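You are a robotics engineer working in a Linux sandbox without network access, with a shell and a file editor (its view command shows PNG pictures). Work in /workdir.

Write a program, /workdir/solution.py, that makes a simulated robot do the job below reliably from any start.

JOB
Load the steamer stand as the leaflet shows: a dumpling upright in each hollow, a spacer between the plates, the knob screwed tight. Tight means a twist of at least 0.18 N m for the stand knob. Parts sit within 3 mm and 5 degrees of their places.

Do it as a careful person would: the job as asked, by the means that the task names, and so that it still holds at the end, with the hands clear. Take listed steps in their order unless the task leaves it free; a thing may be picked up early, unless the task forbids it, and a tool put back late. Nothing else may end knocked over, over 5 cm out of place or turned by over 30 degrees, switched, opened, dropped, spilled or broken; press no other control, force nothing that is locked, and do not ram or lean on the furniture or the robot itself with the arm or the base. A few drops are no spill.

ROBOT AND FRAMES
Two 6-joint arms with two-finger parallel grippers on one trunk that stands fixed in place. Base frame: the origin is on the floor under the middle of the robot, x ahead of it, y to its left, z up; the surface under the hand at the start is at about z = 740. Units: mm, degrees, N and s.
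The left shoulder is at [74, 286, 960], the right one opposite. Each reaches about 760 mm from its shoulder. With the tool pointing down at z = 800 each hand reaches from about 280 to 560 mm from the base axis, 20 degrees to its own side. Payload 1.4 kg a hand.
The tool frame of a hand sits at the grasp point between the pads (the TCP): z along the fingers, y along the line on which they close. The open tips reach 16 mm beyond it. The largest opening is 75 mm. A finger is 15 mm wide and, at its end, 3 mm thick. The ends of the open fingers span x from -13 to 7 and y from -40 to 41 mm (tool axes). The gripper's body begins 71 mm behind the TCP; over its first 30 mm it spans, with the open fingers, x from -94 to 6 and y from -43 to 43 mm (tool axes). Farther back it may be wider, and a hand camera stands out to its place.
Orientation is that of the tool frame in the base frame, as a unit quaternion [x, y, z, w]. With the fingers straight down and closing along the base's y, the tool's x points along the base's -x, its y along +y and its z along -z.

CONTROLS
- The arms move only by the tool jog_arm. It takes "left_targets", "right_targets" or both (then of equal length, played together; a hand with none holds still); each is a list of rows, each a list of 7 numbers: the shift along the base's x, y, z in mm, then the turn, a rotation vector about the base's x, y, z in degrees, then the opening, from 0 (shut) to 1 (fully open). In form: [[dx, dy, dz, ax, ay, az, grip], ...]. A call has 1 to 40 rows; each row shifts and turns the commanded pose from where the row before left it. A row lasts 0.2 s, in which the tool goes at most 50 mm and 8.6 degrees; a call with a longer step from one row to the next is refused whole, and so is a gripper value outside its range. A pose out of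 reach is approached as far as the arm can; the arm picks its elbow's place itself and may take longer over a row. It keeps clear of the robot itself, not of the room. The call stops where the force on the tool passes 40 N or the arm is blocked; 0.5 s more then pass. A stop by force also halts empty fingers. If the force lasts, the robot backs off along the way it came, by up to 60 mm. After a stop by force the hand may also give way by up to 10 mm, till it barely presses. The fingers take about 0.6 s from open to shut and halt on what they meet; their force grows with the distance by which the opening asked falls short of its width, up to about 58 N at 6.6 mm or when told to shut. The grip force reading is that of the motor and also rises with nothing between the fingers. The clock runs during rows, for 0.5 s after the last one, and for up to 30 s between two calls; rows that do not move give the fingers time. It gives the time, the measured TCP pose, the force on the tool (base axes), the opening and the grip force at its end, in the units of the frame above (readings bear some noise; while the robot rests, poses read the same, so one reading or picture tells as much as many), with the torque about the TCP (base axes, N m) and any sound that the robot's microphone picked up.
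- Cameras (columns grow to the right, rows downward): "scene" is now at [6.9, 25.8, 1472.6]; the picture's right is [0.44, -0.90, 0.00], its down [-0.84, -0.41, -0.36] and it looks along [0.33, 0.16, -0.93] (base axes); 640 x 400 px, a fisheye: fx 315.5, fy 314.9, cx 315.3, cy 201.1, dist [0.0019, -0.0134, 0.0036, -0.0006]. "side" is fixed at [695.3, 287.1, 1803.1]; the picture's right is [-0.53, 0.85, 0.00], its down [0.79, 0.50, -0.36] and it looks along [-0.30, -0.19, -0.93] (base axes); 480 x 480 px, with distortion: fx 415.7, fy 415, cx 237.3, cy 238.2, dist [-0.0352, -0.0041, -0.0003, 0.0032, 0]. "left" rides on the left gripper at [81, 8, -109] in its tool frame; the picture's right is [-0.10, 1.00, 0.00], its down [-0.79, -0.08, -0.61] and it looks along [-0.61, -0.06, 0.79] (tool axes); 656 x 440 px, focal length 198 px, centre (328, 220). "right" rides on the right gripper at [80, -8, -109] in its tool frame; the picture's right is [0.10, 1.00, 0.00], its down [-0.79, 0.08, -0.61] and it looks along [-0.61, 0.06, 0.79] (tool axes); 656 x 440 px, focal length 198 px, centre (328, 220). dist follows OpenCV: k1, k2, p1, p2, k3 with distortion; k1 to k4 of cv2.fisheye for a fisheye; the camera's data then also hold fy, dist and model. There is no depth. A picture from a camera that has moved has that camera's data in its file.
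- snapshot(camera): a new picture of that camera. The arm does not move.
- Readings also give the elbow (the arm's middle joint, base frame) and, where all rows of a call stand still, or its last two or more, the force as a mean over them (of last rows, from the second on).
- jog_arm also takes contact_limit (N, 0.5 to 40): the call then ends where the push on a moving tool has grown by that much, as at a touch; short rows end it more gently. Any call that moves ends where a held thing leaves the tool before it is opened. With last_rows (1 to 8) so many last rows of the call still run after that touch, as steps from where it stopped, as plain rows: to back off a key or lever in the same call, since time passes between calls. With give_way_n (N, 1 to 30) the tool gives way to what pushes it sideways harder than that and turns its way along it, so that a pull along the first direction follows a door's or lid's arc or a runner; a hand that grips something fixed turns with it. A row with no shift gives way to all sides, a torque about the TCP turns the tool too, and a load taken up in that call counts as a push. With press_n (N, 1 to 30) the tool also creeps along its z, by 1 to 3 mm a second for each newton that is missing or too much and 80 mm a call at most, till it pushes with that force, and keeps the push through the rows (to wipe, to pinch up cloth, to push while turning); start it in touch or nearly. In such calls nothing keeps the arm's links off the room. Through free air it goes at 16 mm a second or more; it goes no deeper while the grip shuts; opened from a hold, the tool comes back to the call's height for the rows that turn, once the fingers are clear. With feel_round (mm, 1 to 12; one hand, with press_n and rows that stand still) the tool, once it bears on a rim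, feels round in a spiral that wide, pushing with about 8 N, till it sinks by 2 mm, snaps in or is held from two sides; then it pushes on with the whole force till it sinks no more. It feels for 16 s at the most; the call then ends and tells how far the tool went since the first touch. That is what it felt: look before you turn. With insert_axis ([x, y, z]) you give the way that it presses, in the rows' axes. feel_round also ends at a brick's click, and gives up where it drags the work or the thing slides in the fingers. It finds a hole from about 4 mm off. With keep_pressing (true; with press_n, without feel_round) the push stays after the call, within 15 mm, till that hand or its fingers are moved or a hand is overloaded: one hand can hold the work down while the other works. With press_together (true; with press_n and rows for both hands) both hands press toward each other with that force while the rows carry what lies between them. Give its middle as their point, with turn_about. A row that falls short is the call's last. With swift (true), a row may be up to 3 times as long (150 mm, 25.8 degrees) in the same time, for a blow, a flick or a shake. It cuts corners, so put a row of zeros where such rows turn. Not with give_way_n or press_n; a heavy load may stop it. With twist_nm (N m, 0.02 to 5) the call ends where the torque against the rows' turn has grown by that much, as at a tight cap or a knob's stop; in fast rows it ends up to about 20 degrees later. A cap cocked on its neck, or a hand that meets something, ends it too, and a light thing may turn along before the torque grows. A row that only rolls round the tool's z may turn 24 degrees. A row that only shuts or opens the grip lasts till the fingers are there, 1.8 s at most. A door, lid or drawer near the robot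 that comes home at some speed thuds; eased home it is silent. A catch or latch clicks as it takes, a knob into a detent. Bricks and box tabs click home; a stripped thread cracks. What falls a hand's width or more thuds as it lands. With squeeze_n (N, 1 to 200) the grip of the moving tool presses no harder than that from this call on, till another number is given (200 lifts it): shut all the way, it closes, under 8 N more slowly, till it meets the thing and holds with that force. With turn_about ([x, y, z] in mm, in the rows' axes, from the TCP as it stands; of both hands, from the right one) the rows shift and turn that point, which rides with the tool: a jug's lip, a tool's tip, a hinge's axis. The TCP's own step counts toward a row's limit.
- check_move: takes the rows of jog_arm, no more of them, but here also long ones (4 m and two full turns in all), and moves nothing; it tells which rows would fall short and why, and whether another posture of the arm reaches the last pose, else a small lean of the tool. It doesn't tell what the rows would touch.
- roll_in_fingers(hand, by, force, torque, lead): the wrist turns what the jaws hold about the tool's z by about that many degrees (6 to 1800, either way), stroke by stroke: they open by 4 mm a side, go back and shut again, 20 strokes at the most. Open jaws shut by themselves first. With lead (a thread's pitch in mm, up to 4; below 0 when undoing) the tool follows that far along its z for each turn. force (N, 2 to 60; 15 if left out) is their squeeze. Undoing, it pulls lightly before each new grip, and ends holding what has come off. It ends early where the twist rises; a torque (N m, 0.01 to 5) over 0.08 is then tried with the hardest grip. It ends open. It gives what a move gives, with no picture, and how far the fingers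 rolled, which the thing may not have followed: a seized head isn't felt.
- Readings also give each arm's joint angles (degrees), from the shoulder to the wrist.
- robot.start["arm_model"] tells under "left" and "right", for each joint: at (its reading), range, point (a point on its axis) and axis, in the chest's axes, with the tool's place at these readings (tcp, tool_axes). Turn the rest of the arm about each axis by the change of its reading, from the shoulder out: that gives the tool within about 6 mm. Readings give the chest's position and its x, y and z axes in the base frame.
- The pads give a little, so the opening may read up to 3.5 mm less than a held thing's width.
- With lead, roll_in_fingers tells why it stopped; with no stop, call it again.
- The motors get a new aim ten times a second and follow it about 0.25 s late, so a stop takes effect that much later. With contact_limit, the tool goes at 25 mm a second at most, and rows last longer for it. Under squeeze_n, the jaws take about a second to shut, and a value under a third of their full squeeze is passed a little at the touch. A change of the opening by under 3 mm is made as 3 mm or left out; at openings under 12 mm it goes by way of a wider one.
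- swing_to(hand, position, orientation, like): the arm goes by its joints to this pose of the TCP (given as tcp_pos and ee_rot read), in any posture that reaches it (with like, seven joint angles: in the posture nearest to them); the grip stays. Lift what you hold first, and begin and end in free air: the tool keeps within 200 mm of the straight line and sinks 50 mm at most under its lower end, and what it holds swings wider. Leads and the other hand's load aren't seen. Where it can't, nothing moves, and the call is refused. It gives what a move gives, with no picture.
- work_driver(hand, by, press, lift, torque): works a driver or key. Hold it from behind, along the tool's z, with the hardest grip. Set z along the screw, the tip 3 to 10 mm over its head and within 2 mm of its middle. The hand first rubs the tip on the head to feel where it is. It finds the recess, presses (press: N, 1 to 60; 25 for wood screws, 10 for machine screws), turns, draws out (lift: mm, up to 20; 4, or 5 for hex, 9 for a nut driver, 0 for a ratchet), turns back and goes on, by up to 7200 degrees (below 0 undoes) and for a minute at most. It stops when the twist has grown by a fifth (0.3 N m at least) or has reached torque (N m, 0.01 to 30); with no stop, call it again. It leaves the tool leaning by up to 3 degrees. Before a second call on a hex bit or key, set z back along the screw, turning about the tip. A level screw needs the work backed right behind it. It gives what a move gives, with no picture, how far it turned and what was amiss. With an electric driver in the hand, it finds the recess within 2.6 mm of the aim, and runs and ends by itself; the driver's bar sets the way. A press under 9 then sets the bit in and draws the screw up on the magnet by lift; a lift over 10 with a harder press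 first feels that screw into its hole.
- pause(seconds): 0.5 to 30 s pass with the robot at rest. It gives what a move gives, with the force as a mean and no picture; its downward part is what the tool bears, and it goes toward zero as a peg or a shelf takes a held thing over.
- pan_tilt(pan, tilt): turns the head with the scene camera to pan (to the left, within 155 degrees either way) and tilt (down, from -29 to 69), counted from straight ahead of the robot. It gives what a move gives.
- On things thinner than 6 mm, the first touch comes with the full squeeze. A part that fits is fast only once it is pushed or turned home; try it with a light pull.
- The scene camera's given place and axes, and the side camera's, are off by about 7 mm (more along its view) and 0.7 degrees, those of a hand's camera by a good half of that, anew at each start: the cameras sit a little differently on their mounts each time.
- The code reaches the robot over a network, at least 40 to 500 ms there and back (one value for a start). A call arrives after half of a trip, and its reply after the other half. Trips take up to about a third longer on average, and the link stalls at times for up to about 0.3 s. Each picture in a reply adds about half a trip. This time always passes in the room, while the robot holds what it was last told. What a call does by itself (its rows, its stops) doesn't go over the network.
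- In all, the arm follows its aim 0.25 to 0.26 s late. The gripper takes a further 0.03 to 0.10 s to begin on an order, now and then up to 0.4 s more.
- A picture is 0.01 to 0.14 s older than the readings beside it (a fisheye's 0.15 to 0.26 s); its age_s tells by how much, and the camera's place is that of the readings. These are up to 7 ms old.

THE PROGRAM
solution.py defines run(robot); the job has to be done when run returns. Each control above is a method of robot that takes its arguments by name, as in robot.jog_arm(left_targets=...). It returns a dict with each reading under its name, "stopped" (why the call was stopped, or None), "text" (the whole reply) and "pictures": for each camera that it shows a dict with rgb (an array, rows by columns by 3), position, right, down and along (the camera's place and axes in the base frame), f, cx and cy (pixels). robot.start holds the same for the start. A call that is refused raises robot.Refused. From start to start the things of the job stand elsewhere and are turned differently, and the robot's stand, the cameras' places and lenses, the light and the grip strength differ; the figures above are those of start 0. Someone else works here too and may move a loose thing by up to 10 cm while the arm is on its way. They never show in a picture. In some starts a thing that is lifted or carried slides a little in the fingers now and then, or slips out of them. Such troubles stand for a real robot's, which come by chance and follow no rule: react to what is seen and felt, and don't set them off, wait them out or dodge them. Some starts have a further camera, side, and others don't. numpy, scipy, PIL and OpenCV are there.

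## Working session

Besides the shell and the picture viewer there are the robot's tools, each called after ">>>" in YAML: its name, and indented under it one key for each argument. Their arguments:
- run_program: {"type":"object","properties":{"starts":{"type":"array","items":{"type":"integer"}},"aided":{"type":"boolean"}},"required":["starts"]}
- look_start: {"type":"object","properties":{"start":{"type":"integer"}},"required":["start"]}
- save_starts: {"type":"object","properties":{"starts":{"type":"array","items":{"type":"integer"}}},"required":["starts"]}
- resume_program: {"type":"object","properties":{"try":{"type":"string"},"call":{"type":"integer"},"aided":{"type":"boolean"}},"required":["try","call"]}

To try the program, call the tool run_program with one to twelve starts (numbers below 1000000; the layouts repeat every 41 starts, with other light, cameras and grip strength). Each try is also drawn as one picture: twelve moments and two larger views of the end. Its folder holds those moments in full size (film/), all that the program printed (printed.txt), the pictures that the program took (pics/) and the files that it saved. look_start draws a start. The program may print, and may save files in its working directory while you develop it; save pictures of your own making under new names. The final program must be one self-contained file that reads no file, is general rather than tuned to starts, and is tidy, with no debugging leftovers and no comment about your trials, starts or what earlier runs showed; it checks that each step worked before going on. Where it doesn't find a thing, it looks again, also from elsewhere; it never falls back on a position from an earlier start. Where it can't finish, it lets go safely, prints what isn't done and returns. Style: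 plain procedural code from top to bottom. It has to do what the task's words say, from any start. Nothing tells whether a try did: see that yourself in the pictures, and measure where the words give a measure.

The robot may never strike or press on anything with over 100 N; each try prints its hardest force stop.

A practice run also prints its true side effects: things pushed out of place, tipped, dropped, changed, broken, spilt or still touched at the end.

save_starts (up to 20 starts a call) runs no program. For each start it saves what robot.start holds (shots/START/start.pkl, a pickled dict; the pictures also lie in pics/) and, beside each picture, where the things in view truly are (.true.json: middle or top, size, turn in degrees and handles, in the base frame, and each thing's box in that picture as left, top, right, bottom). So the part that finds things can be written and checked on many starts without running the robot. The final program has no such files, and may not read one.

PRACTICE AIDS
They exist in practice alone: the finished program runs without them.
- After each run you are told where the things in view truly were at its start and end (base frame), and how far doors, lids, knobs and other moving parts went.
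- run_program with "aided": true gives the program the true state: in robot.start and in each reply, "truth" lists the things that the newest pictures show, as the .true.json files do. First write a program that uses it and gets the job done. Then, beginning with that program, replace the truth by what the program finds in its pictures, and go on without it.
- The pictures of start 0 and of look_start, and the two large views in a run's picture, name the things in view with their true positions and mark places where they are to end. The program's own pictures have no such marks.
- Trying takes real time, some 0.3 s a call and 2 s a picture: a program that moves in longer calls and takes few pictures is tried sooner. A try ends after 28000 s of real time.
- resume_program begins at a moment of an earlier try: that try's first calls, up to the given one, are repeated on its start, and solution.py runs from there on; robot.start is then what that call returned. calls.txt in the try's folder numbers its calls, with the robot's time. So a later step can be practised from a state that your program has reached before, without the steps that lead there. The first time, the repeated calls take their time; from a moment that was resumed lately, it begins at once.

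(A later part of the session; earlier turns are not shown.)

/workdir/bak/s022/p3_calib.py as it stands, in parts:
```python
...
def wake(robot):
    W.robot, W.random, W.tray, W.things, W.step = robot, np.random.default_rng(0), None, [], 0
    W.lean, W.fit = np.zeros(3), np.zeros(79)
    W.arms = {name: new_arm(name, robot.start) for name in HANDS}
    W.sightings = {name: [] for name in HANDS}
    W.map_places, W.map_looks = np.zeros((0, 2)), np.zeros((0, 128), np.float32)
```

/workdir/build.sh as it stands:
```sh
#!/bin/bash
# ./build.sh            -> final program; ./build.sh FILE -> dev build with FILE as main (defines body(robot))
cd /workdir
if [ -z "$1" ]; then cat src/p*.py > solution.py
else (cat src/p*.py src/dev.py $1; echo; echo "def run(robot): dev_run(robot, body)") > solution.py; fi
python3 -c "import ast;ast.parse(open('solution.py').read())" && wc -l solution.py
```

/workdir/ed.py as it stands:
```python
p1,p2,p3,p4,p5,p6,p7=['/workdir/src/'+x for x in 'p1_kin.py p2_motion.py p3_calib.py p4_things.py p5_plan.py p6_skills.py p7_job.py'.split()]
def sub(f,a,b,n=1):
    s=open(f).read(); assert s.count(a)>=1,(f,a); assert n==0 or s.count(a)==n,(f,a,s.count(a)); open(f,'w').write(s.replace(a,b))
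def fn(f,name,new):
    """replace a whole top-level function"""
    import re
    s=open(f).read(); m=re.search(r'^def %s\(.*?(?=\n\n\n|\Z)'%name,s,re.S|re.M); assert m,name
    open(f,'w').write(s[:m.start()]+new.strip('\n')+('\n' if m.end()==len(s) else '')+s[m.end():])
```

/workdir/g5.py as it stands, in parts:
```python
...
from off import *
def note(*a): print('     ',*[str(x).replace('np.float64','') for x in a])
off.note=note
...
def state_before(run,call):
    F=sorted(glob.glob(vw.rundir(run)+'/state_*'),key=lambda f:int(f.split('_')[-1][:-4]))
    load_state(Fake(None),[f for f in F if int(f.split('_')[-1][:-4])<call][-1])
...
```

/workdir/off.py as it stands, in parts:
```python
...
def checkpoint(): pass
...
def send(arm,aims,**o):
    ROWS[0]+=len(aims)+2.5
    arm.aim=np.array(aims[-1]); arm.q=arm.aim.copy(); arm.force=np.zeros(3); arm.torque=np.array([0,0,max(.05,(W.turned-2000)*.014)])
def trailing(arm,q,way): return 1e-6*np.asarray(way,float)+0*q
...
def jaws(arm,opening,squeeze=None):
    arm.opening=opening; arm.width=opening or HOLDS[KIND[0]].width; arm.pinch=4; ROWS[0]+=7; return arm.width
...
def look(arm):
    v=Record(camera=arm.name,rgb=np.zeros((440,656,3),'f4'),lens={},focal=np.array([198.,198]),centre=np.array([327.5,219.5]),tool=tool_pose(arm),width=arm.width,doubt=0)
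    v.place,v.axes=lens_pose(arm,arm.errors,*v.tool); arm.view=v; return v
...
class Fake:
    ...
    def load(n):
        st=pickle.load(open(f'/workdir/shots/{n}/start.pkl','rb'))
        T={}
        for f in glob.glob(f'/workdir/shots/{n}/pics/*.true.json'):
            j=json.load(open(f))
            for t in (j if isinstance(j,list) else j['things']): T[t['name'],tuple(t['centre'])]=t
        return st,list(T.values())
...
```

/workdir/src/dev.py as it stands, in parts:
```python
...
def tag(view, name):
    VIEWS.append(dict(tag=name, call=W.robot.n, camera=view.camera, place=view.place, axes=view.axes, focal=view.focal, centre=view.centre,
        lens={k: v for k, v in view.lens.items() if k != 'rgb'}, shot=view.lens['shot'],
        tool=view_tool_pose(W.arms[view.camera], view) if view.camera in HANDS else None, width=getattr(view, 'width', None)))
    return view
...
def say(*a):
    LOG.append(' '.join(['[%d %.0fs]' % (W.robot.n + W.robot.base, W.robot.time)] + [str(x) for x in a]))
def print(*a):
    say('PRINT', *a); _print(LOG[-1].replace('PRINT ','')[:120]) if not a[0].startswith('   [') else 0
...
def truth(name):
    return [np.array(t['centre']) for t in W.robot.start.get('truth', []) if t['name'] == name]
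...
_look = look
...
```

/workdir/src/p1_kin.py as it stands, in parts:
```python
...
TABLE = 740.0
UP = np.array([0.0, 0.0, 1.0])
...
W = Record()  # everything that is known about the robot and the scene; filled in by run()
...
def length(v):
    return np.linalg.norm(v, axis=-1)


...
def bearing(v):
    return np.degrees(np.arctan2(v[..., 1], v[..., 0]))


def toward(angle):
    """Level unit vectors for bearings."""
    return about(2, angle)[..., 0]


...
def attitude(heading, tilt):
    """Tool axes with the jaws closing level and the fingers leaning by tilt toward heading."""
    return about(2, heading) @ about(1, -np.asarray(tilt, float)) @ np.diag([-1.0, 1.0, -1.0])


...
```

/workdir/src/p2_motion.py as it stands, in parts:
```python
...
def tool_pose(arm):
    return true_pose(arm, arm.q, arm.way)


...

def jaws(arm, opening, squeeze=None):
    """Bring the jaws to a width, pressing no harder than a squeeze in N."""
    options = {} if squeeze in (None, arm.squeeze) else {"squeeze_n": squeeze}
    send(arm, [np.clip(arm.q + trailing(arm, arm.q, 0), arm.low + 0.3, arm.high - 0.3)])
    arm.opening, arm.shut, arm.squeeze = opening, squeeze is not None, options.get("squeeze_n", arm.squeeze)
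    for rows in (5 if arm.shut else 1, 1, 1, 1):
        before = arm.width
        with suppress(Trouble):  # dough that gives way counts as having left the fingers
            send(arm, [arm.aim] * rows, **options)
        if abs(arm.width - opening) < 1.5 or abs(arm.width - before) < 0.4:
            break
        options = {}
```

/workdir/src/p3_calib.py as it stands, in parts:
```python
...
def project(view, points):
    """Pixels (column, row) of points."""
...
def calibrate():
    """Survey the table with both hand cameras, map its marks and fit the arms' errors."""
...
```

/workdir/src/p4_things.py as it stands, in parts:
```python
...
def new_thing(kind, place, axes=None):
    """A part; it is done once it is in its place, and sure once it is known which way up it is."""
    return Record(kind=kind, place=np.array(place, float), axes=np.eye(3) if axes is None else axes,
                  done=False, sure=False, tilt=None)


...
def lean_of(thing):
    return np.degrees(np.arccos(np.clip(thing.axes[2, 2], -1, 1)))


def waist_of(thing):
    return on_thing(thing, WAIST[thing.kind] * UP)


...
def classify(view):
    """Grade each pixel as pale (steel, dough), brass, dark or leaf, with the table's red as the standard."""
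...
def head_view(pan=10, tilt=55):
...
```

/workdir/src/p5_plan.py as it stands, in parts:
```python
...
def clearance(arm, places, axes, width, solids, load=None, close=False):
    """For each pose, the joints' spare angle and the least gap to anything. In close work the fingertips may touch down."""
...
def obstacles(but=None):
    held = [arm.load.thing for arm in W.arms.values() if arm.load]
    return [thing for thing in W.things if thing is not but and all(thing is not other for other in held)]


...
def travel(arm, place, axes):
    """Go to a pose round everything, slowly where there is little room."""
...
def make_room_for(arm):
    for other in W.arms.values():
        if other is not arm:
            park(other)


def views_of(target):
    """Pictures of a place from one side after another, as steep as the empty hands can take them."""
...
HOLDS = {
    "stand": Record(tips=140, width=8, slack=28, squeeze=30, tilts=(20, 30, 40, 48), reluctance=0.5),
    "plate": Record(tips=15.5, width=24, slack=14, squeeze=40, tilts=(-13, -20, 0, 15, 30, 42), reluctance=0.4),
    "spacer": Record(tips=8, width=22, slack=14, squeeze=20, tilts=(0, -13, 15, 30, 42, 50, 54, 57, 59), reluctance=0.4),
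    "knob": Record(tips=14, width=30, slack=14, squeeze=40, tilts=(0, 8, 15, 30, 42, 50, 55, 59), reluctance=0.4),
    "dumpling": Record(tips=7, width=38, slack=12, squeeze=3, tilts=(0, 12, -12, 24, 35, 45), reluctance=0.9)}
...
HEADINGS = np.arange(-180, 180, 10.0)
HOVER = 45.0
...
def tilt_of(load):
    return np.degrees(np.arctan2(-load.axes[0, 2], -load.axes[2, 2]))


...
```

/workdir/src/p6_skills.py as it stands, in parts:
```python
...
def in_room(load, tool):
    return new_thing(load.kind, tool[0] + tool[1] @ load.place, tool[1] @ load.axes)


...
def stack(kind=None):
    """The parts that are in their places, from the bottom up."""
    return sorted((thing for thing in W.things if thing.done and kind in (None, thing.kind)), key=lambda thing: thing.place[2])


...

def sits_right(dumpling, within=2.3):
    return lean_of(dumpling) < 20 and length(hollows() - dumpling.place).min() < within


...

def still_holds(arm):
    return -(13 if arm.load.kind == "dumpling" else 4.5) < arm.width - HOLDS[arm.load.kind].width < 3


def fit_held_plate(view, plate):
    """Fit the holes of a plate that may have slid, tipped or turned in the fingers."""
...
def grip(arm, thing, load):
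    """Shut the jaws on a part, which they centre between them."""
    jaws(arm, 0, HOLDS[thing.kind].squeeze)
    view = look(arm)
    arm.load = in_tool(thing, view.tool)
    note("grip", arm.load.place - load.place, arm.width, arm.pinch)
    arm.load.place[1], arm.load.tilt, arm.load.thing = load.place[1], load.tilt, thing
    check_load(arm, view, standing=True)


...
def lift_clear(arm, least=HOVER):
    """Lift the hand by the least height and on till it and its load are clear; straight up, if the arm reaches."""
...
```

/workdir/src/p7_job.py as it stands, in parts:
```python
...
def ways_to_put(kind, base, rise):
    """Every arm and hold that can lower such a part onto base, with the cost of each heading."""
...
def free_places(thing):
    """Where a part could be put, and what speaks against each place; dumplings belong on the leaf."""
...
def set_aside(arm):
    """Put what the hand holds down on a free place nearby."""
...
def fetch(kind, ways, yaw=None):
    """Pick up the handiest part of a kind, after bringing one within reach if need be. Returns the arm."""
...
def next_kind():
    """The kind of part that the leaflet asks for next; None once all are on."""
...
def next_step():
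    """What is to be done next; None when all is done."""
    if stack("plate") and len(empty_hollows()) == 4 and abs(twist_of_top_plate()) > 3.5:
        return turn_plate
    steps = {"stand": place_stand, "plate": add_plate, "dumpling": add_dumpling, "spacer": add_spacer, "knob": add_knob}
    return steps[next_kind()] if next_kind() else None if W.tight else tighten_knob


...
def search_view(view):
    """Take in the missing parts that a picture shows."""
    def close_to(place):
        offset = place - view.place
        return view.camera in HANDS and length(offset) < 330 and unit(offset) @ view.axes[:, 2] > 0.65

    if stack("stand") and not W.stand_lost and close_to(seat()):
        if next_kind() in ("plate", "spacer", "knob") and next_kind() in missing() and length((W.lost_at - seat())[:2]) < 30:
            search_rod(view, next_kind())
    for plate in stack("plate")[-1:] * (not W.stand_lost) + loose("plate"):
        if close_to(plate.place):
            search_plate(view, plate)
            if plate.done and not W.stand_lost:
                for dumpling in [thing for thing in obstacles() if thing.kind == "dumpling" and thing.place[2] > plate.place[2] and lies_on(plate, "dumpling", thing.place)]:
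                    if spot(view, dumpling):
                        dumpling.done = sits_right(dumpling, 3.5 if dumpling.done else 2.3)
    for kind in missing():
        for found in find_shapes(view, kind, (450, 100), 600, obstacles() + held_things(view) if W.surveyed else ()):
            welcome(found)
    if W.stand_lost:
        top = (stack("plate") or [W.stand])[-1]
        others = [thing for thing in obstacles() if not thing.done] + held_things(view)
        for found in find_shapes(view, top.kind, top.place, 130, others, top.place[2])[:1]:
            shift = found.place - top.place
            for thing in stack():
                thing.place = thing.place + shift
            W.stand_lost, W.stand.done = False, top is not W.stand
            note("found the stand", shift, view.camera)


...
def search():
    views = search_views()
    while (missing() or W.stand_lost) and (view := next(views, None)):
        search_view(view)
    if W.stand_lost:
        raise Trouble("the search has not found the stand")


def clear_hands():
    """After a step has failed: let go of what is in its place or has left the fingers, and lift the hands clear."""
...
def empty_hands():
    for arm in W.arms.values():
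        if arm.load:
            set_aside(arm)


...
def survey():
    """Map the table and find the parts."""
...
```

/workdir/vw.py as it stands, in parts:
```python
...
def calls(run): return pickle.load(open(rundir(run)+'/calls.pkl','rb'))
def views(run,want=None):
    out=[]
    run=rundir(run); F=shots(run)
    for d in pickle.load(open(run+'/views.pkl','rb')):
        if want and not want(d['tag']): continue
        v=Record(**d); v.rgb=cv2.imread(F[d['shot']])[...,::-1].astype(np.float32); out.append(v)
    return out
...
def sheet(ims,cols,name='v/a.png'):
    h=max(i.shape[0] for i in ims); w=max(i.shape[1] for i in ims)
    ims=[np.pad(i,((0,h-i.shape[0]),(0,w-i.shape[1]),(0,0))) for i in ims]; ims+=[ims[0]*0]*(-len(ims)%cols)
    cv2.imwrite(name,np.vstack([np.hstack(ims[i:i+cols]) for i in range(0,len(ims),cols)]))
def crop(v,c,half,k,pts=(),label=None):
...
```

```bash
cd /workdir && python3 - <<'EOF'
from ed import *
fn(p6,'still_holds','''def still_holds(arm):
    if arm.load.kind == "dumpling":
        return 22 < arm.width < 38 and arm.pinch > 0.7
    return -4.5 < arm.width - HOLDS[arm.load.kind].width < 3
''')
sub(p6,'''    jaws(arm, 0, HOLDS[thing.kind].squeeze)
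    view = look(arm)
''','''    jaws(arm, 0, HOLDS[thing.kind].squeeze)
    if thing.kind == "dumpling" and arm.width > 22:  # jaws that stay told to shut would dent dough that gives way
        arm.opening = np.clip(29.4, arm.width - 1.6, arm.width - 0.4)
        send(arm, [arm.aim])
    view = look(arm)
''')
sub(p6,'def sits_right(dumpling, within=2.3):','def sits_right(dumpling, within=3.3):')
sub(p7,'sits_right(dumpling, 3.5 if dumpling.done else 2.3)','sits_right(dumpling, 4.5 if dumpling.done else 3.3)')
sub(p2,'''        if abs(arm.width - opening) < 1.5 or abs(arm.width - before) < 0.4:
            break''','''        holds = arm.shut and squeeze < 8 and 0.6 * squeeze < arm.pinch < 2 * squeeze and arm.width < 33
        if holds or abs(arm.width - opening) < 1.5 or abs(arm.width - before) < 0.4:
            break''')
EOF
python3 - <<'EOF'
import pickle,glob,numpy as np
# state at the end of the first shutting call, and after the second
A=[]
for d in glob.glob('/workdir/runs/033_*'):
    C=pickle.load(open(d+'/calls.pkl','rb'))
    for n,(k,kw,r) in enumerate(C):
        if k=='jog_arm':
            h='left' if 'left_targets' in kw else 'right'; R=kw[h+'_targets']
            if len(R)==5 and R[0][6]==0 and not np.abs(np.array(R)[:,:6]).sum() and C[n+1][0]=='jog_arm':
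                A.append((r['time']-C[n-1][2]['time'],r[h+'_width'],r[h+'_finger_force'],C[n+1][2][h+'_width'],C[n+1][2][h+'_finger_force']))
A=np.array(A); print(len(A),np.percentile(A,[0,1,10,50,90,99,100],axis=0).round(1)); print(A[abs(A[:,1]-A[:,3])>.5].round(1))
EOF
```

```text
1119 [[ 2.4  0.   0.1  0.   0.4]
 [ 2.4 27.9  2.2 27.9  2. ]
 [ 2.6 29.8  2.9 29.8  2.8]
 [ 2.8 31.1  3.8 31.1  3.7]
 [ 3.  31.9  4.7 31.9  4.7]
 [ 3.3 33.2  6.6 33.   6.8]
 [ 4.7 33.3 40.8 33.3 41.6]]
[[ 3.6 26.3 18.1 24.6  5.9]
 [ 3.  27.2 13.4 25.   6.8]
 [ 3.2 29.6 14.8 27.6  5.5]]
```

```bash
cd /workdir && python3 - <<'EOF'
from ed import *
sub(p6,'''    if thing.kind == "dumpling" and arm.width > 22:  # jaws that stay told to shut would dent dough that gives way
        arm.opening = np.clip(29.4, arm.width - 1.6, arm.width - 0.4)
        send(arm, [arm.aim])
''','')
fn(p2,'jaws','''def jaws(arm, opening, squeeze=None):
    """Bring the jaws to a width, pressing no harder than a squeeze in N.

    On dough they are then told to stay about where they are: told to shut, they would follow it as it gives way.
    """
    options = {} if squeeze in (None, arm.squeeze) else {"squeeze_n": squeeze}
    send(arm, [np.clip(arm.q + trailing(arm, arm.q, 0), arm.low + 0.3, arm.high - 0.3)])
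    arm.opening, arm.shut, arm.squeeze = opening, squeeze is not None, options.get("squeeze_n", arm.squeeze)
    soft = arm.shut and squeeze < 7
    for rows in (5 if arm.shut and not soft else 1, 1, 1, 1):
        before = arm.width
        with suppress(Trouble):  # dough that gives way counts as having left the fingers
            send(arm, [arm.aim] * rows, **options)
        if abs(arm.width - opening) < 1.5 or abs(arm.width - before) < 0.4 or (soft and arm.width < 33 and arm.pinch > 1.5):
            break
        options = {}
    if soft and arm.width > 22:
        arm.opening = np.clip(29.4, arm.width - 1.6, arm.width - 0.4)
        send(arm, [arm.aim])
''')
EOF
cat > ex8.py <<'EOF'
def drop(site):
    arm=fetch('dumpling',ways_to_put('dumpling',site*[1,1,0]+(TABLE+150)*UP,HOVER))
    t0=tilt_of(arm.load); done=False
    for up in (30,50,70,95):
        opts=[(h,dt) for h in HEADINGS for dt in (-85,85,-72,72) if -50<t0+dt<88]
        P=np.tile(site+up*UP,(len(opts),1)); A=attitude(np.array([o[0] for o in opts]),np.array([t0+o[1] for o in opts]))
        sp,g=clearance(arm,P,A,50,obstacles(),arm.load); good=np.flatnonzero((sp>4)&(g>7))
        for n in RNG.permutation(good)[:3]:
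            with suppress(NoWay):
                travel(arm,P[n],A[n]); done=True; break
        if done: break
    if not done: say('no pose to drop',site); set_aside(arm); return
    th=arm.load.thing; held=in_room(arm.load,tool_pose(arm)); say('RELEASE',up,opts[n],'lean %.0f bearing %.0f'%(lean_of(held),bearing(held.axes[:,2])),waist_of(held))
    jaws(arm,50); arm.load,arm.bears=None,0.; W.things.remove(th); W.robot.pause(seconds=2); lift_clear(arm,30)
    tag(_look(arm),'dropped'); T=list(W.robot.truth)
    def new(T): return [t for t in T if t['name']=='rice dumpling' and all(length((np.array(t['centre'])-o.place)[:2])>16 for o in obstacles() if o.kind=='dumpling')]
    if not new(T):
        for v in islice(views_of(site),1): T=list(W.robot.truth)
    if not new(T): say('DROP lost'); return
    t=min(new(T),key=lambda t:length((np.array(t['centre'])-site)[:2])); c=np.array(t['centre']); say('DROP',site,t['centre'],t['tilt'])
    d=new_thing('dumpling',c-20*UP); d.dropped=True; W.things.append(d); checkpoint()
    for v in islice(views_of(c),4): VIEWS[-1]['tag']='fallen'; VIEWS[-1]['truth']=t
_loose=loose
def loose(kind): return [t for t in _loose(kind) if not hasattr(t,'dropped')]
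def body(robot):
    global RNG
    wake(robot); calibrate(); survey(); RNG=rng=np.random.default_rng(int(abs(W.stand.place[0])*100))
    while next_kind()!='dumpling':
        try: next_step()()
        except Trouble as e: say('T',e); clear_hands(); search()
    checkpoint()
    top=stack('plate')[0]; P=sorted(loose('plate'),key=lambda p:length(p.place-W.arms['left'].foot)); w=rng.uniform(0,360)
    sites=[top.place+55*toward(w)+12*UP,top.place+48*toward(w+180)+12*UP,P[0].place+45*toward(w+20)+12*UP,P[0].place+50*toward(w+200)+12*UP,P[1].place+50*toward(w+70)+12*UP,'tray','table','tray','table','tray']
    for s in sites:
        try:
            if isinstance(s,str):
                pl,c=free_places(new_thing('dumpling',[0,0,0])); pl=pl[(pl[:,2]>TABLE)==(s=='tray')]
                s=pl[np.argmin(length(pl-[360,-60,TABLE])+rng.uniform(0,120,len(pl)))]
            drop(s)
        except Trouble as e:
            say('T',e)
            with suppress(Trouble): clear_hands(); empty_hands()
    make_room_for(None); head_view(); checkpoint(); robot.pan_tilt(pan=150,tilt=-25); robot.snapshot(camera='scene')
EOF
./build.sh ex8.py; sed -n 1,60p src/p1_kin.py | grep -n "def \|class "; grep -n "def attitude" -A6 src/p1_kin.py; sed -n 54,66p src/p3_calib.py;  sed -n 223,262p src/p3_calib.py
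```

```text
2344 solution.py
22:class Record:
25:    def __init__(self, **values):
29:class Trouble(Exception):
33:class NoWay(Trouble):
42:def turn(vector):
47:def turn_of(matrix):
52:def about(axis, angle):
89:def attitude(heading, tilt):
90-    """Tool axes with the jaws closing level and the fingers leaning by tilt toward heading."""
91-    return about(2, heading) @ about(1, -np.asarray(tilt, float)) @ np.diag([-1.0, 1.0, -1.0])
92-
93-
94-def upright(axis):
95-    """The smallest rotation that sets this axis vertical."""
def new_view(camera):
    """Take a picture, with the camera's pose as far as the readings tell it."""
    picture = W.robot.snapshot(camera=camera)["pictures"][camera]
    view = Record(camera=camera, rgb=picture["rgb"].astype(np.float32), lens=picture,
                  focal=np.array([picture["f"], picture.get("fy", picture["f"])]),
                  centre=np.array([picture["cx"], picture["cy"]]) - 0.5,
                  place=np.array(picture["position"], float), axes=camera_axes(picture))
    if camera in HANDS:
        arm = W.arms[camera]
        view.joints, view.width = (arm.q, arm.way, sum(gravity_torques(arm, arm.q))), arm.width
        view.place, view.axes = lens_pose(arm, arm.errors, *tool_pose(arm))
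    return view

def locate_view(view, gate):
    """Correct a view's pose by the map. Returns how well the marks fix it, as mm of doubt."""
    find_marks(view)
    i, j = match_marks(mark_places(view), view.mark_looks, W.map_places, W.map_looks, gate)
    if len(i) < 15:
        return np.inf
    place, axes = view.place, view.axes
    trust = (np.array([1, 1, 1, 5, 5, 5]) / (gate / 5)) ** 2
    for tolerance in (10, 2, 0.7, 0.7):
        spots, slope = marks_and_slopes(view, i)
        miss = spots - W.map_places[j]
        weight = 1 / (0.4 + (length(miss) / tolerance) ** 2)
        normal = np.einsum("n,nki,nkj->ij", weight, slope, slope) + np.diag(trust)
        pull = np.einsum("n,nki,nk->i", weight, slope, miss) + trust * np.r_[view.place - place, turn_of(view.axes @ axes.T)]
        nudge_view(view, -np.linalg.solve(normal, pull))
    return np.sqrt(np.trace(np.linalg.inv(normal)[:3, :3]))


def look(arm):
    """A hand camera's picture with its true pose; each one also refines the arm's calibration."""
    arm.drift = np.zeros(3)
    view = new_view(arm.name)
    doubt = locate_view(view, 12)
    if doubt == np.inf:
        doubt = locate_view(view, 100)
    if doubt < 0.6:
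        remember_marks(view)
        W.sightings[arm.name].append((*view.joints, view.place, view.axes))
        del W.sightings[arm.name][len(SURVEY):-60]
        fit_arms()
    if doubt < 1.2:
        arm.drift = view_tool_pose(arm, view)[0] - tool_pose(arm)[0]
    view.tool, view.doubt, arm.view = view_tool_pose(arm, view), doubt, view
    classify(view)
    return view


def view_tool_pose(arm, view):
    axes = view.axes @ (turn(arm.errors[4, 3:]) @ arm.lens_axes).T
    return view.place - axes @ (arm.lens + arm.errors[4, :3]), axes
```

>>> run_program:
  starts: [0,3,6,9,13,18]
  aided: true

```text
start 0: the program ran to its end; ended at 925 s after 420 calls; force stops 0; side effects: none; picture: runs/034_start0/film.png
truly, at the start (base frame, mm): steamer stand middle [475.0, 20.0, 824.0], turned 41.0 degrees; steamer plate middle [346.0, 215.0, 754.0], turned -90.0 degrees; rice dumpling middle [315.0, -153.0, 764.0], turned -86.0 degrees; rice dumpling middle [319.0, -221.0, 764.0], turned -49.0 degrees; rice dumpling middle [324.0, -288.0, 764.0], turned -12.0 degrees; rice dumpling middle [328.0, -356.0, 764.0], turned 25.0 degrees; brass spacer middle [636.0, -52.0, 752.0], turned -112.0 degrees; steamer plate middle [382.0, 470.0, 754.0], turned -95.0 degrees; rice dumpling middle [382.0, -148.0, 764.0], turned -49.0 degrees; rice dumpling middle [387.0, -216.0, 764.0], turned -12.0 degrees; rice dumpling middle [392.0, -284.0, 764.0], turned 25.0 degrees; rice dumpling middle [396.0, -352.0, 764.0], turned 62.0 degrees; brass spacer middle [605.0, -131.0, 752.0], turned -62.0 degrees; steamer plate middle [518.0, 315.0, 754.0], turned -50.0 degrees; rice dumpling middle [450.0, -144.0, 764.0], turned -12.0 degrees; rice dumpling middle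 [455.0, -211.0, 764.0], turned 25.0 degrees
truly, at the end (base frame, mm): steamer stand middle [310.0, 28.0, 824.0], turned 52.0 degrees; steamer plate middle [309.0, 28.0, 776.0], turned -47.0 degrees; rice dumpling middle [445.0, 446.0, 766.0], turned -147.0 degrees; rice dumpling middle [348.0, 497.0, 763.0], turned -159.0 degrees; rice dumpling middle [417.0, -20.0, 757.0], turned 64.0 degrees; rice dumpling middle [328.0, -356.0, 764.0], turned 25.0 degrees; brass spacer middle [636.0, -52.0, 752.0], turned -112.0 degrees; steamer plate middle [382.0, 470.0, 754.0], turned -96.0 degrees; rice dumpling middle [404.0, -54.0, 753.0], turned -92.0 degrees; rice dumpling middle [575.0, 359.0, 766.0], turned -176.0 degrees; rice dumpling middle [379.0, -151.0, 758.0], turned 26.0 degrees; rice dumpling middle [345.0, -138.0, 765.0], turned -165.0 degrees; brass spacer middle [605.0, -131.0, 752.0], turned -62.0 degrees; steamer plate middle [518.0, 315.0, 754.0], turned -50.0 degrees; rice dumpling middle [451.0, -143.0, 764.0], turned -11.0 degrees; rice dumpling middle [414.0, -146.0, 765.0], turned 30.0 degrees
real 566 cpu 87

start 3: the program ran to its end; ended at 1089 s after 455 calls; force stops 0; side effects: none; picture: runs/034_start3/film.png
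truly, at the start (base frame, mm): steamer stand middle [573.0, 194.0, 824.0], turned 125.0 degrees; steamer plate middle [396.0, 395.0, 754.0], turned -82.0 degrees; rice dumpling middle [378.0, 15.0, 764.0], turned -93.0 degrees; rice dumpling middle [374.0, -53.0, 764.0], turned -56.0 degrees; rice dumpling middle [370.0, -121.0, 764.0], turned -19.0 degrees; rice dumpling middle [366.0, -189.0, 764.0], turned 18.0 degrees; brass spacer middle [663.0, 62.0, 752.0], turned -121.0 degrees; steamer plate middle [412.0, 651.0, 754.0], turned -64.0 degrees; rice dumpling middle [445.0, 11.0, 764.0], turned -56.0 degrees; rice dumpling middle [442.0, -57.0, 764.0], turned -19.0 degrees; rice dumpling middle [438.0, -125.0, 764.0], turned 18.0 degrees; rice dumpling middle [434.0, -192.0, 764.0], turned 55.0 degrees; brass spacer middle [587.0, 32.0, 752.0], turned -102.0 degrees; steamer plate middle [580.0, 448.0, 754.0], turned -52.0 degrees; rice dumpling middle [513.0, 7.0, 764.0], turned -19.0 degrees; rice dumpling middle [509.0, -61.0, 764.0], turned 18.0 degrees
truly, at the end (base frame, mm): steamer stand middle [382.0, 167.0, 824.0], turned 114.0 degrees; steamer plate middle [382.0, 167.0, 776.0], turned -112.0 degrees; rice dumpling middle [365.0, 219.0, 788.0], turned 0.0 degrees; rice dumpling middle [369.0, 666.0, 763.0], turned -99.0 degrees; rice dumpling middle [562.0, 430.0, 770.0], turned -173.0 degrees; rice dumpling middle [359.0, -140.0, 757.0], turned -20.0 degrees; brass spacer middle [663.0, 62.0, 752.0], turned -121.0 degrees; steamer plate middle [412.0, 651.0, 754.0], turned -64.0 degrees; rice dumpling middle [402.0, 151.0, 789.0], turned 114.0 degrees; rice dumpling middle [472.0, 629.0, 761.0], turned -128.0 degrees; rice dumpling middle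 [276.0, -293.0, 753.0], turned -84.0 degrees; rice dumpling middle [384.0, -246.0, 758.0], turned 51.0 degrees; brass spacer middle [587.0, 32.0, 752.0], turned -102.0 degrees; steamer plate middle [580.0, 448.0, 754.0], turned -52.0 degrees; rice dumpling middle [513.0, 7.0, 764.0], turned -19.0 degrees; rice dumpling middle [401.0, -47.0, 765.0], turned 39.0 degrees
real 633 cpu 86

start 6: the program ran to its end; ended at 1000 s after 433 calls; force stops 0; side effects: none; picture: runs/034_start6/film.png
truly, at the start (base frame, mm): steamer stand middle [483.0, 22.0, 824.0], turned 177.0 degrees; steamer plate middle [364.0, 232.0, 754.0], turned -111.0 degrees; rice dumpling middle [312.0, -134.0, 764.0], turned -95.0 degrees; rice dumpling middle [306.0, -202.0, 764.0], turned -58.0 degrees; rice dumpling middle [301.0, -270.0, 764.0], turned -21.0 degrees; rice dumpling middle [296.0, -338.0, 764.0], turned 16.0 degrees; brass spacer middle [611.0, -66.0, 752.0], turned 125.0 degrees; steamer plate middle [346.0, 465.0, 754.0], turned -70.0 degrees; rice dumpling middle [380.0, -140.0, 764.0], turned -58.0 degrees; rice dumpling middle [374.0, -207.0, 764.0], turned -21.0 degrees; rice dumpling middle [369.0, -275.0, 764.0], turned 16.0 degrees; rice dumpling middle [364.0, -343.0, 764.0], turned 53.0 degrees; brass spacer middle [588.0, -145.0, 752.0], turned -53.0 degrees; steamer plate middle [518.0, 365.0, 754.0], turned -50.0 degrees; rice dumpling middle [447.0, -145.0, 764.0], turned -21.0 degrees; rice dumpling middle [442.0, -213.0, 764.0], turned 16.0 degrees
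truly, at the end (base frame, mm): steamer stand middle [315.0, 43.0, 824.0], turned 157.0 degrees; steamer plate middle [315.0, 43.0, 776.0], turned -47.0 degrees; rice dumpling middle [261.0, 54.0, 782.0], turned 148.0 degrees; rice dumpling middle [302.0, 454.0, 772.0], turned 76.0 degrees; rice dumpling middle [425.0, -57.0, 760.0], turned 17.0 degrees; rice dumpling middle [296.0, -338.0, 764.0], turned 16.0 degrees; brass spacer middle [611.0, -66.0, 752.0], turned 125.0 degrees; steamer plate middle [346.0, 465.0, 754.0], turned -70.0 degrees; rice dumpling middle [370.0, 43.0, 780.0], turned -140.0 degrees; rice dumpling middle [386.0, 440.0, 765.0], turned -161.0 degrees; rice dumpling middle [362.0, -118.0, 765.0], turned 147.0 degrees; rice dumpling middle [379.0, -165.0, 758.0], turned 176.0 degrees; brass spacer middle [588.0, -145.0, 752.0], turned -53.0 degrees; steamer plate middle [518.0, 365.0, 754.0], turned -50.0 degrees; rice dumpling middle [447.0, -145.0, 764.0], turned -21.0 degrees; rice dumpling middle [511.0, 312.0, 765.0], turned 119.0 degrees
real 600 cpu 83

start 9: the program ran to its end; ended at 766 s after 368 calls; force stops 0; side effects: none; picture: runs/034_start9/film.png
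truly, at the start (base frame, mm): steamer stand middle [515.0, 225.0, 824.0], turned -57.0 degrees; steamer plate middle [396.0, 415.0, 754.0], turned -90.0 degrees; rice dumpling middle [369.0, 75.0, 764.0], turned -91.0 degrees; rice dumpling middle [368.0, 7.0, 764.0], turned -54.0 degrees; rice dumpling middle [367.0, -61.0, 764.0], turned -17.0 degrees; rice dumpling middle [365.0, -129.0, 764.0], turned 20.0 degrees; brass spacer middle [620.0, 78.0, 752.0], turned -36.0 degrees; steamer plate middle [439.0, 647.0, 754.0], turned -89.0 degrees; rice dumpling middle [437.0, 74.0, 764.0], turned -54.0 degrees; rice dumpling middle [436.0, 6.0, 764.0], turned -17.0 degrees; rice dumpling middle [435.0, -62.0, 764.0], turned 20.0 degrees; rice dumpling middle [433.0, -130.0, 764.0], turned 57.0 degrees; brass spacer middle [688.0, 41.0, 752.0], turned -124.0 degrees; steamer plate middle [568.0, 515.0, 754.0], turned -50.0 degrees; rice dumpling middle [505.0, 73.0, 764.0], turned -17.0 degrees; rice dumpling middle [504.0, 5.0, 764.0], turned 20.0 degrees
truly, at the end (base frame, mm): steamer stand middle [370.0, 220.0, 824.0], turned -57.0 degrees; steamer plate middle [370.0, 220.0, 776.0], turned -102.0 degrees; rice dumpling middle [433.0, 592.0, 772.0], turned 84.0 degrees; rice dumpling middle [341.0, 169.0, 787.0], turned -106.0 degrees; rice dumpling middle [380.0, -49.0, 758.0], turned -54.0 degrees; rice dumpling middle [365.0, -129.0, 764.0], turned 20.0 degrees; brass spacer middle [620.0, 78.0, 752.0], turned -36.0 degrees; steamer plate middle [439.0, 647.0, 754.0], turned -89.0 degrees; rice dumpling middle [412.0, 262.0, 783.0], turned -169.0 degrees; rice dumpling middle [471.0, 670.0, 761.0], turned 140.0 degrees; rice dumpling middle [397.0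, -260.0, 753.0], turned 60.0 degrees; rice dumpling middle [433.0, -130.0, 764.0], turned 57.0 degrees; brass spacer middle [688.0, 41.0, 752.0], turned -124.0 degrees; steamer plate middle [568.0, 515.0, 754.0], turned -50.0 degrees; rice dumpling middle [505.0, 73.0, 764.0], turned -17.0 degrees; rice dumpling middle [435.0, 65.0, 764.0], turned 20.0 degrees
real 484 cpu 76

start 13: the program ran to its end; ended at 900 s after 414 calls; force stops 0; side effects: steam dumpling on the floor; picture: runs/034_start13/film.png
truly, at the start (base frame, mm): steamer stand middle [578.0, 107.0, 824.0], turned -16.0 degrees; steamer plate middle [384.0, 249.0, 754.0], turned -90.0 degrees; rice dumpling middle [329.0, -93.0, 764.0], turned -88.0 degrees; rice dumpling middle [332.0, -161.0, 764.0], turned -51.0 degrees; rice dumpling middle [335.0, -229.0, 764.0], turned -14.0 degrees; rice dumpling middle [337.0, -297.0, 764.0], turned 23.0 degrees; brass spacer middle [610.0, -41.0, 752.0], turned -137.0 degrees; steamer plate middle [401.0, 468.0, 754.0], turned -71.0 degrees; rice dumpling middle [397.0, -91.0, 764.0], turned -51.0 degrees; rice dumpling middle [400.0, -158.0, 764.0], turned -14.0 degrees; rice dumpling middle [403.0, -226.0, 764.0], turned 23.0 degrees; rice dumpling middle [405.0, -294.0, 764.0], turned 60.0 degrees; brass spacer middle [595.0, -144.0, 752.0], turned -116.0 degrees; steamer plate middle [568.0, 365.0, 754.0], turned -50.0 degrees; rice dumpling middle [465.0, -88.0, 764.0], turned -14.0 degrees; rice dumpling middle [468.0, -156.0, 764.0], turned 23.0 degrees
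truly, at the end (base frame, mm): steamer stand middle [348.0, 71.0, 824.0], turned -36.0 degrees; steamer plate middle [347.0, 71.0, 776.0], turned -127.0 degrees; rice dumpling middle [195.0, 298.0, 13.0], turned -19.0 degrees; rice dumpling middle [361.0, 468.0, 772.0], turned 51.0 degrees; rice dumpling middle [357.0, -90.0, 764.0], turned 118.0 degrees; rice dumpling middle [337.0, -297.0, 764.0], turned 23.0 degrees; brass spacer middle [610.0, -41.0, 752.0], turned -137.0 degrees; steamer plate middle [401.0, 468.0, 754.0], turned -71.0 degrees; rice dumpling middle [406.0, 79.0, 781.0], turned -85.0 degrees; rice dumpling middle [439.0, 456.0, 760.0], turned -134.0 degrees; rice dumpling middle [464.0, -5.0, 754.0], turned 33.0 degrees; rice dumpling middle [528.0, 29.0, 761.0], turned -140.0 degrees; brass spacer middle [595.0, -144.0, 752.0], turned -116.0 degrees; steamer plate middle [568.0, 365.0, 754.0], turned -50.0 degrees; rice dumpling middle [410.0, -91.0, 764.0], turned 137.0 degrees; rice dumpling middle [567.0, 314.0, 757.0], turned -177.0 degrees
real 554 cpu 78

start 18: the program ran to its end; ended at 950 s after 365 calls; force stops 0; side effects: none; picture: runs/034_start18/film.png
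truly, at the start (base frame, mm): steamer stand middle [497.0, 171.0, 824.0], turned 48.0 degrees; steamer plate middle [399.0, 363.0, 754.0], turned -89.0 degrees; rice dumpling middle [352.0, 11.0, 764.0], turned -90.0 degrees; rice dumpling middle [351.0, -57.0, 764.0], turned -53.0 degrees; rice dumpling middle [351.0, -125.0, 764.0], turned -16.0 degrees; rice dumpling middle [351.0, -193.0, 764.0], turned 21.0 degrees; brass spacer middle [616.0, 102.0, 752.0], turned -100.0 degrees; steamer plate middle [418.0, 591.0, 754.0], turned -83.0 degrees; rice dumpling middle [420.0, 11.0, 764.0], turned -53.0 degrees; rice dumpling middle [419.0, -57.0, 764.0], turned -16.0 degrees; rice dumpling middle [419.0, -125.0, 764.0], turned 21.0 degrees; rice dumpling middle [419.0, -193.0, 764.0], turned 58.0 degrees; brass spacer middle [646.0, 48.0, 752.0], turned -121.0 degrees; steamer plate middle [568.0, 465.0, 754.0], turned -50.0 degrees; rice dumpling middle [488.0, 11.0, 764.0], turned -16.0 degrees; rice dumpling middle [487.0, -57.0, 764.0], turned 21.0 degrees
truly, at the end (base frame, mm): steamer stand middle [367.0, 159.0, 824.0], turned 47.0 degrees; steamer plate middle [368.0, 159.0, 776.0], turned -114.0 degrees; rice dumpling middle [321.0, 139.0, 780.0], turned -60.0 degrees; rice dumpling middle [469.0, 601.0, 772.0], turned 99.0 degrees; rice dumpling middle [562.0, -67.0, 753.0], turned 60.0 degrees; rice dumpling middle [351.0, -193.0, 764.0], turned 21.0 degrees; brass spacer middle [616.0, 102.0, 752.0], turned -100.0 degrees; steamer plate middle [418.0, 591.0, 754.0], turned -83.0 degrees; rice dumpling middle [404.0, 172.0, 783.0], turned 142.0 degrees; rice dumpling middle [455.0, 115.0, 753.0], turned 167.0 degrees; rice dumpling middle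 [371.0, -116.0, 764.0], turned 21.0 degrees; rice dumpling middle [419.0, -193.0, 764.0], turned 58.0 degrees; brass spacer middle [646.0, 48.0, 752.0], turned -121.0 degrees; steamer plate middle [568.0, 465.0, 754.0], turned -50.0 degrees; rice dumpling middle [488.0, 11.0, 764.0], turned -16.0 degrees; rice dumpling middle [420.0, -54.0, 765.0], turned 54.0 degrees
real 563 cpu 81
```

```bash
cd /workdir && for d in runs/034_*; do echo $d; grep -h "DROP\|RELEASE\|no pose\|\] T \|Trace" $d/log.txt | sed 's/np.float64//g; s/\[[0-9]* [0-9]*s\]//; s/RELEASE/R/; s/DROP \[[^]]*\]/D/' | tr -s ' ' | paste -sd' ' | sed 's/ R /\nR /g' | cut -c1-150; done; cat > fd2.py <<'EOF'
from g5 import *
import pickle,re
off.note=note=lambda *a:None
def cases(runs='034'):
  for run in sorted(glob.glob('runs/%s_*'%runs)):
    vw.rundir=lambda r,run=run:'/workdir/'+run; G={}
    for v in vw.views(run,lambda t:t=='fallen'): G.setdefault(tuple(v.truth['centre']),[]).append(v)
    for c,V in G.items():
        state_before(run,V[0].call)
        for v in V: classify(v)
        yield run[10:],V,V[0].truth
if __name__=='__main__':
    ims=[]
    for run,V,t in cases():
        if t['tilt']<20: continue
        for v in (V+V[-1:]*4)[:4]:
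            ims.append(vw.crop(v,project(v,np.array(t['centre'])),36,2,label='%s t%d %d'%(run[4:],t['tilt'],v.call)))
    print(len(ims)//4); vw.sheet(ims[:84],12); vw.sheet(ims[84:],12,'v/b.png')
EOF
python3 fd2.py
```

```text
runs/034_start0

R 70 ((90.0), 72) lean 72 bearing -89 [346.64 9.16 840.56]  D [406.0, -51.0, 753.0] 125  no pose to drop [272.13 63.5 774. ] 
R 50 ((-60.0), -72) lean 72 bearing -59 [415.82 463.82 790.47]  D [445.0, 446.0, 766.0] 128 
R 50 ((-90.0), -72) lean 72 bearing -90 [331.41 499.61 793.58]  D [348.0, 497.0, 763.0] 69 
R 50 ((110.0), -72) lean 71 bearing 110 [563.7 332.39 794.37]  D [575.0, 359.0, 766.0] 128 
R 70 ((-40.0), 72) lean 72 bearing 140 [ 389.14 -165.91 808.17]  D [414.0, -146.0, 765.0] 71 
R 50 ((-50.0), -72) lean 72 bearing -50 [420.83 8.09 779.34]  D [417.0, -20.0, 757.0] 103 
R 70 ((90.0), 72) lean 72 bearing -90 [ 333.46 -133.19 806.84]  D [378.0, -151.0, 758.0] 128 
R 70 ((-70.0), -72) lean 72 bearing -70 [455.34 -35.16 801.65]  DROP lost 
R 70 ((90.0), 72) lean 72 bearing -90 [ 319.92 -131.96 807.63]  D [345.0, -138.0, 765.0] 70
runs/034_start13

R 70 ((-90.0), 72) lean 72 bearing 90 [303.29 85. 838.97]  D [195.0, 298.0, 13.0] 125 
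R 50 ((50.0), -72) lean 72 bearing 50 [386.03 44.18 815.43]  D [406.0, 79.0, 781.0] 104 
R 50 ((100.0), -72) lean 72 bearing 100 [358.57 460.98 792.6 ]  D [361.0, 468.0, 772.0] 71 
R 50 ((100.0), -72) lean 72 bearing 100 [451.25 455.75 792.93]  D [439.0, 456.0, 760.0] 97 
R 50 ((-100.0), -72) lean 72 bearing -101 [535.94 340.23 792.21]  D [567.0, 314.0, 757.0] 129 
R 95 ((70.0), 72) lean 72 bearing -110 [386.73 -98.7 838.64]  D [358.0, -91.0, 764.0] 71 
R 50 ((-70.0), -72) lean 72 bearing -70 [477.08 22.93 779.38]  D [464.0, -5.0, 754.0] 128 
R 95 ((-30.0), 72) lean 71 bearing 150 [ 378.04 -154.64 833.23]  DROP lost 
R 50 ((-80.0), -72) lean 72 bearing -80 [508.78 25.14 783.37]  D [528.0, 29.0, 761.0] 57 
R 95 ((90.0), 72) lean 72 bearing -90 [414.44 -82.11 835.95]  D [410.0, -91.0, 764.0] 71
runs/034_start18

R 70 ((-80.0), 72) lean 72 bearing 100 [418.12 144.43 839.71]  D [404.0, 171.0, 783.0] 152 
R 50 ((40.0), 72) lean 72 bearing -140 [321.78 169.83 816.07]  D [321.0, 139.0, 780.0] 112 
R 50 ((150.0), -72) lean 72 bearing 150 [468.36 594.26 797.23]  D [469.0, 601.0, 772.0] 71  T the left arm cannot reach [414. -53. 813.]  T the left a
R 95 ((-90.0), 72) lean 72 bearing 90 [475.65 97.06 828.24]  D [455.0, 115.0, 753.0] 125 
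R 95 ((-10.0), 72) lean 72 bearing 170 [395.53 -82.21 837.76]  D [420.0, -54.0, 765.0] 57 
R 50 ((-90.0), -72) lean 71 bearing -90 [574.62 -38.33 781.05]  D [562.0, -67.0, 753.0] 125  no pose to drop [350. -48. 744.]
runs/034_start3

R 50 ((40.0), 72) lean 71 bearing -140 [352.08 210.67 817.25]  D [365.0, 218.0, 788.0] 22 
R 95 ((40.0), 72) lean 71 bearing -141 [433.82 141.94 860.56]  D [402.0, 151.0, 789.0] 121 
R 50 ((-50.0), -72) lean 72 bearing -50 [366.11 672.12 794.53]  D [369.0, 666.0, 763.0] 71 
R 50 ((-70.0), -72) lean 72 bearing -70 [458.68 639.44 796.7 ]  D [472.0, 629.0, 761.0] 92 
R 50 ((110.0), -72) lean 72 bearing 110 [542.62 411.31 796.34]  D [562.0, 430.0, 770.0] 92 
R 95 ((-30.0), 72) lean 71 bearing 150 [377.02 -71.8 833.04]  D [401.0, -47.0, 765.0] 57 
R 70 ((-50.0), 72) lean 71 bearing 130 [ 325.08 -279.54 803.93]  D [276.0, -293.0, 753.0] 125 
R 95 ((100.0), 72) lean 72 bearing -80 [381.44 10.69 831.89]  DROP lost 
R 70 ((-30.0), 72) lean 72 bearing 151 [ 376.21 -276.03 801.44]  D [384.0, -246.0, 758.0] 92 
R 95 ((-30.0), 72) lean 71 bearing 150 [ 394.37 -101.21 832.96]  D [359.0, -140.0, 757.0] 125
runs/034_start6

R 70 ((-110.0), 72) lean 71 bearing 69 [252.32 32.06 839.11]  D [260.0, 53.0, 783.0] 94 
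R 50 ((70.0), -72) lean 71 bearing 70 [354.34 22.99 816.29]  D [370.0, 43.0, 780.0] 115 
R 50 ((120.0), -72) lean 71 bearing 120 [299.28 440.91 794.82]  D [302.0, 454.0, 772.0] 71 
R 50 ((80.0), -72) lean 72 bearing 80 [385.53 463.64 789.84]  D [386.0, 440.0, 765.0] 44 
R 50 ((120.0), -85) lean 85 bearing 120 [492.14 308.16 791.57]  D [511.0, 312.0, 765.0] 12  no pose to drop [ 382. -144. 744.] 
R 95 ((90.0), 72) lean 72 bearing -90 [414.46 -50.88 831.61]  D [425.0, -57.0, 760.0] 71 
R 95 ((80.0), 72) lean 72 bearing -100 [ 385.64 -129.65 835.27]  D [363.0, -119.0, 765.0] 57 
R 70 ((-70.0), -72) lean 71 bearing -70 [425.53 27.33 801.76]  DROP lost 
R 95 ((80.0), 72) lean 72 bearing -100 [ 399.95 -148.65 834.9 ]  D [379.0, -165.0, 758.0] 128
runs/034_start9

R 70 ((-50.0), 72) lean 72 bearing 130 [407.84 260.47 839.06]  D [412.0, 262.0, 783.0] 89 
R 70 ((40.0), 72) lean 71 bearing -140 [360.8 188.43 836.63]  D [341.0, 169.0, 787.0] 125 
R 50 ((-70.0), -85) lean 85 bearing -69 [444.34 701.03 793.81]  D [471.0, 670.0, 761.0] 152 
R 50 ((160.0), -72) lean 72 bearing 160 [443.72 594.14 795.21]  D [433.0, 592.0, 772.0] 71  T the left arm cannot reach [504. 9. 811.] 
R 95 ((-20.0), 72) lean 72 bearing 160 [410.72 -20.04 833.83]  D [380.0, -49.0, 758.0] 128 
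R 70 ((50.0), 72) lean 72 bearing -130 [ 356.63 -212.95 801.91]  D [397.0, -260.0, 753.0] 125  no pose to drop [366. 16. 744.]  no pose to drop [ 350.
44
```

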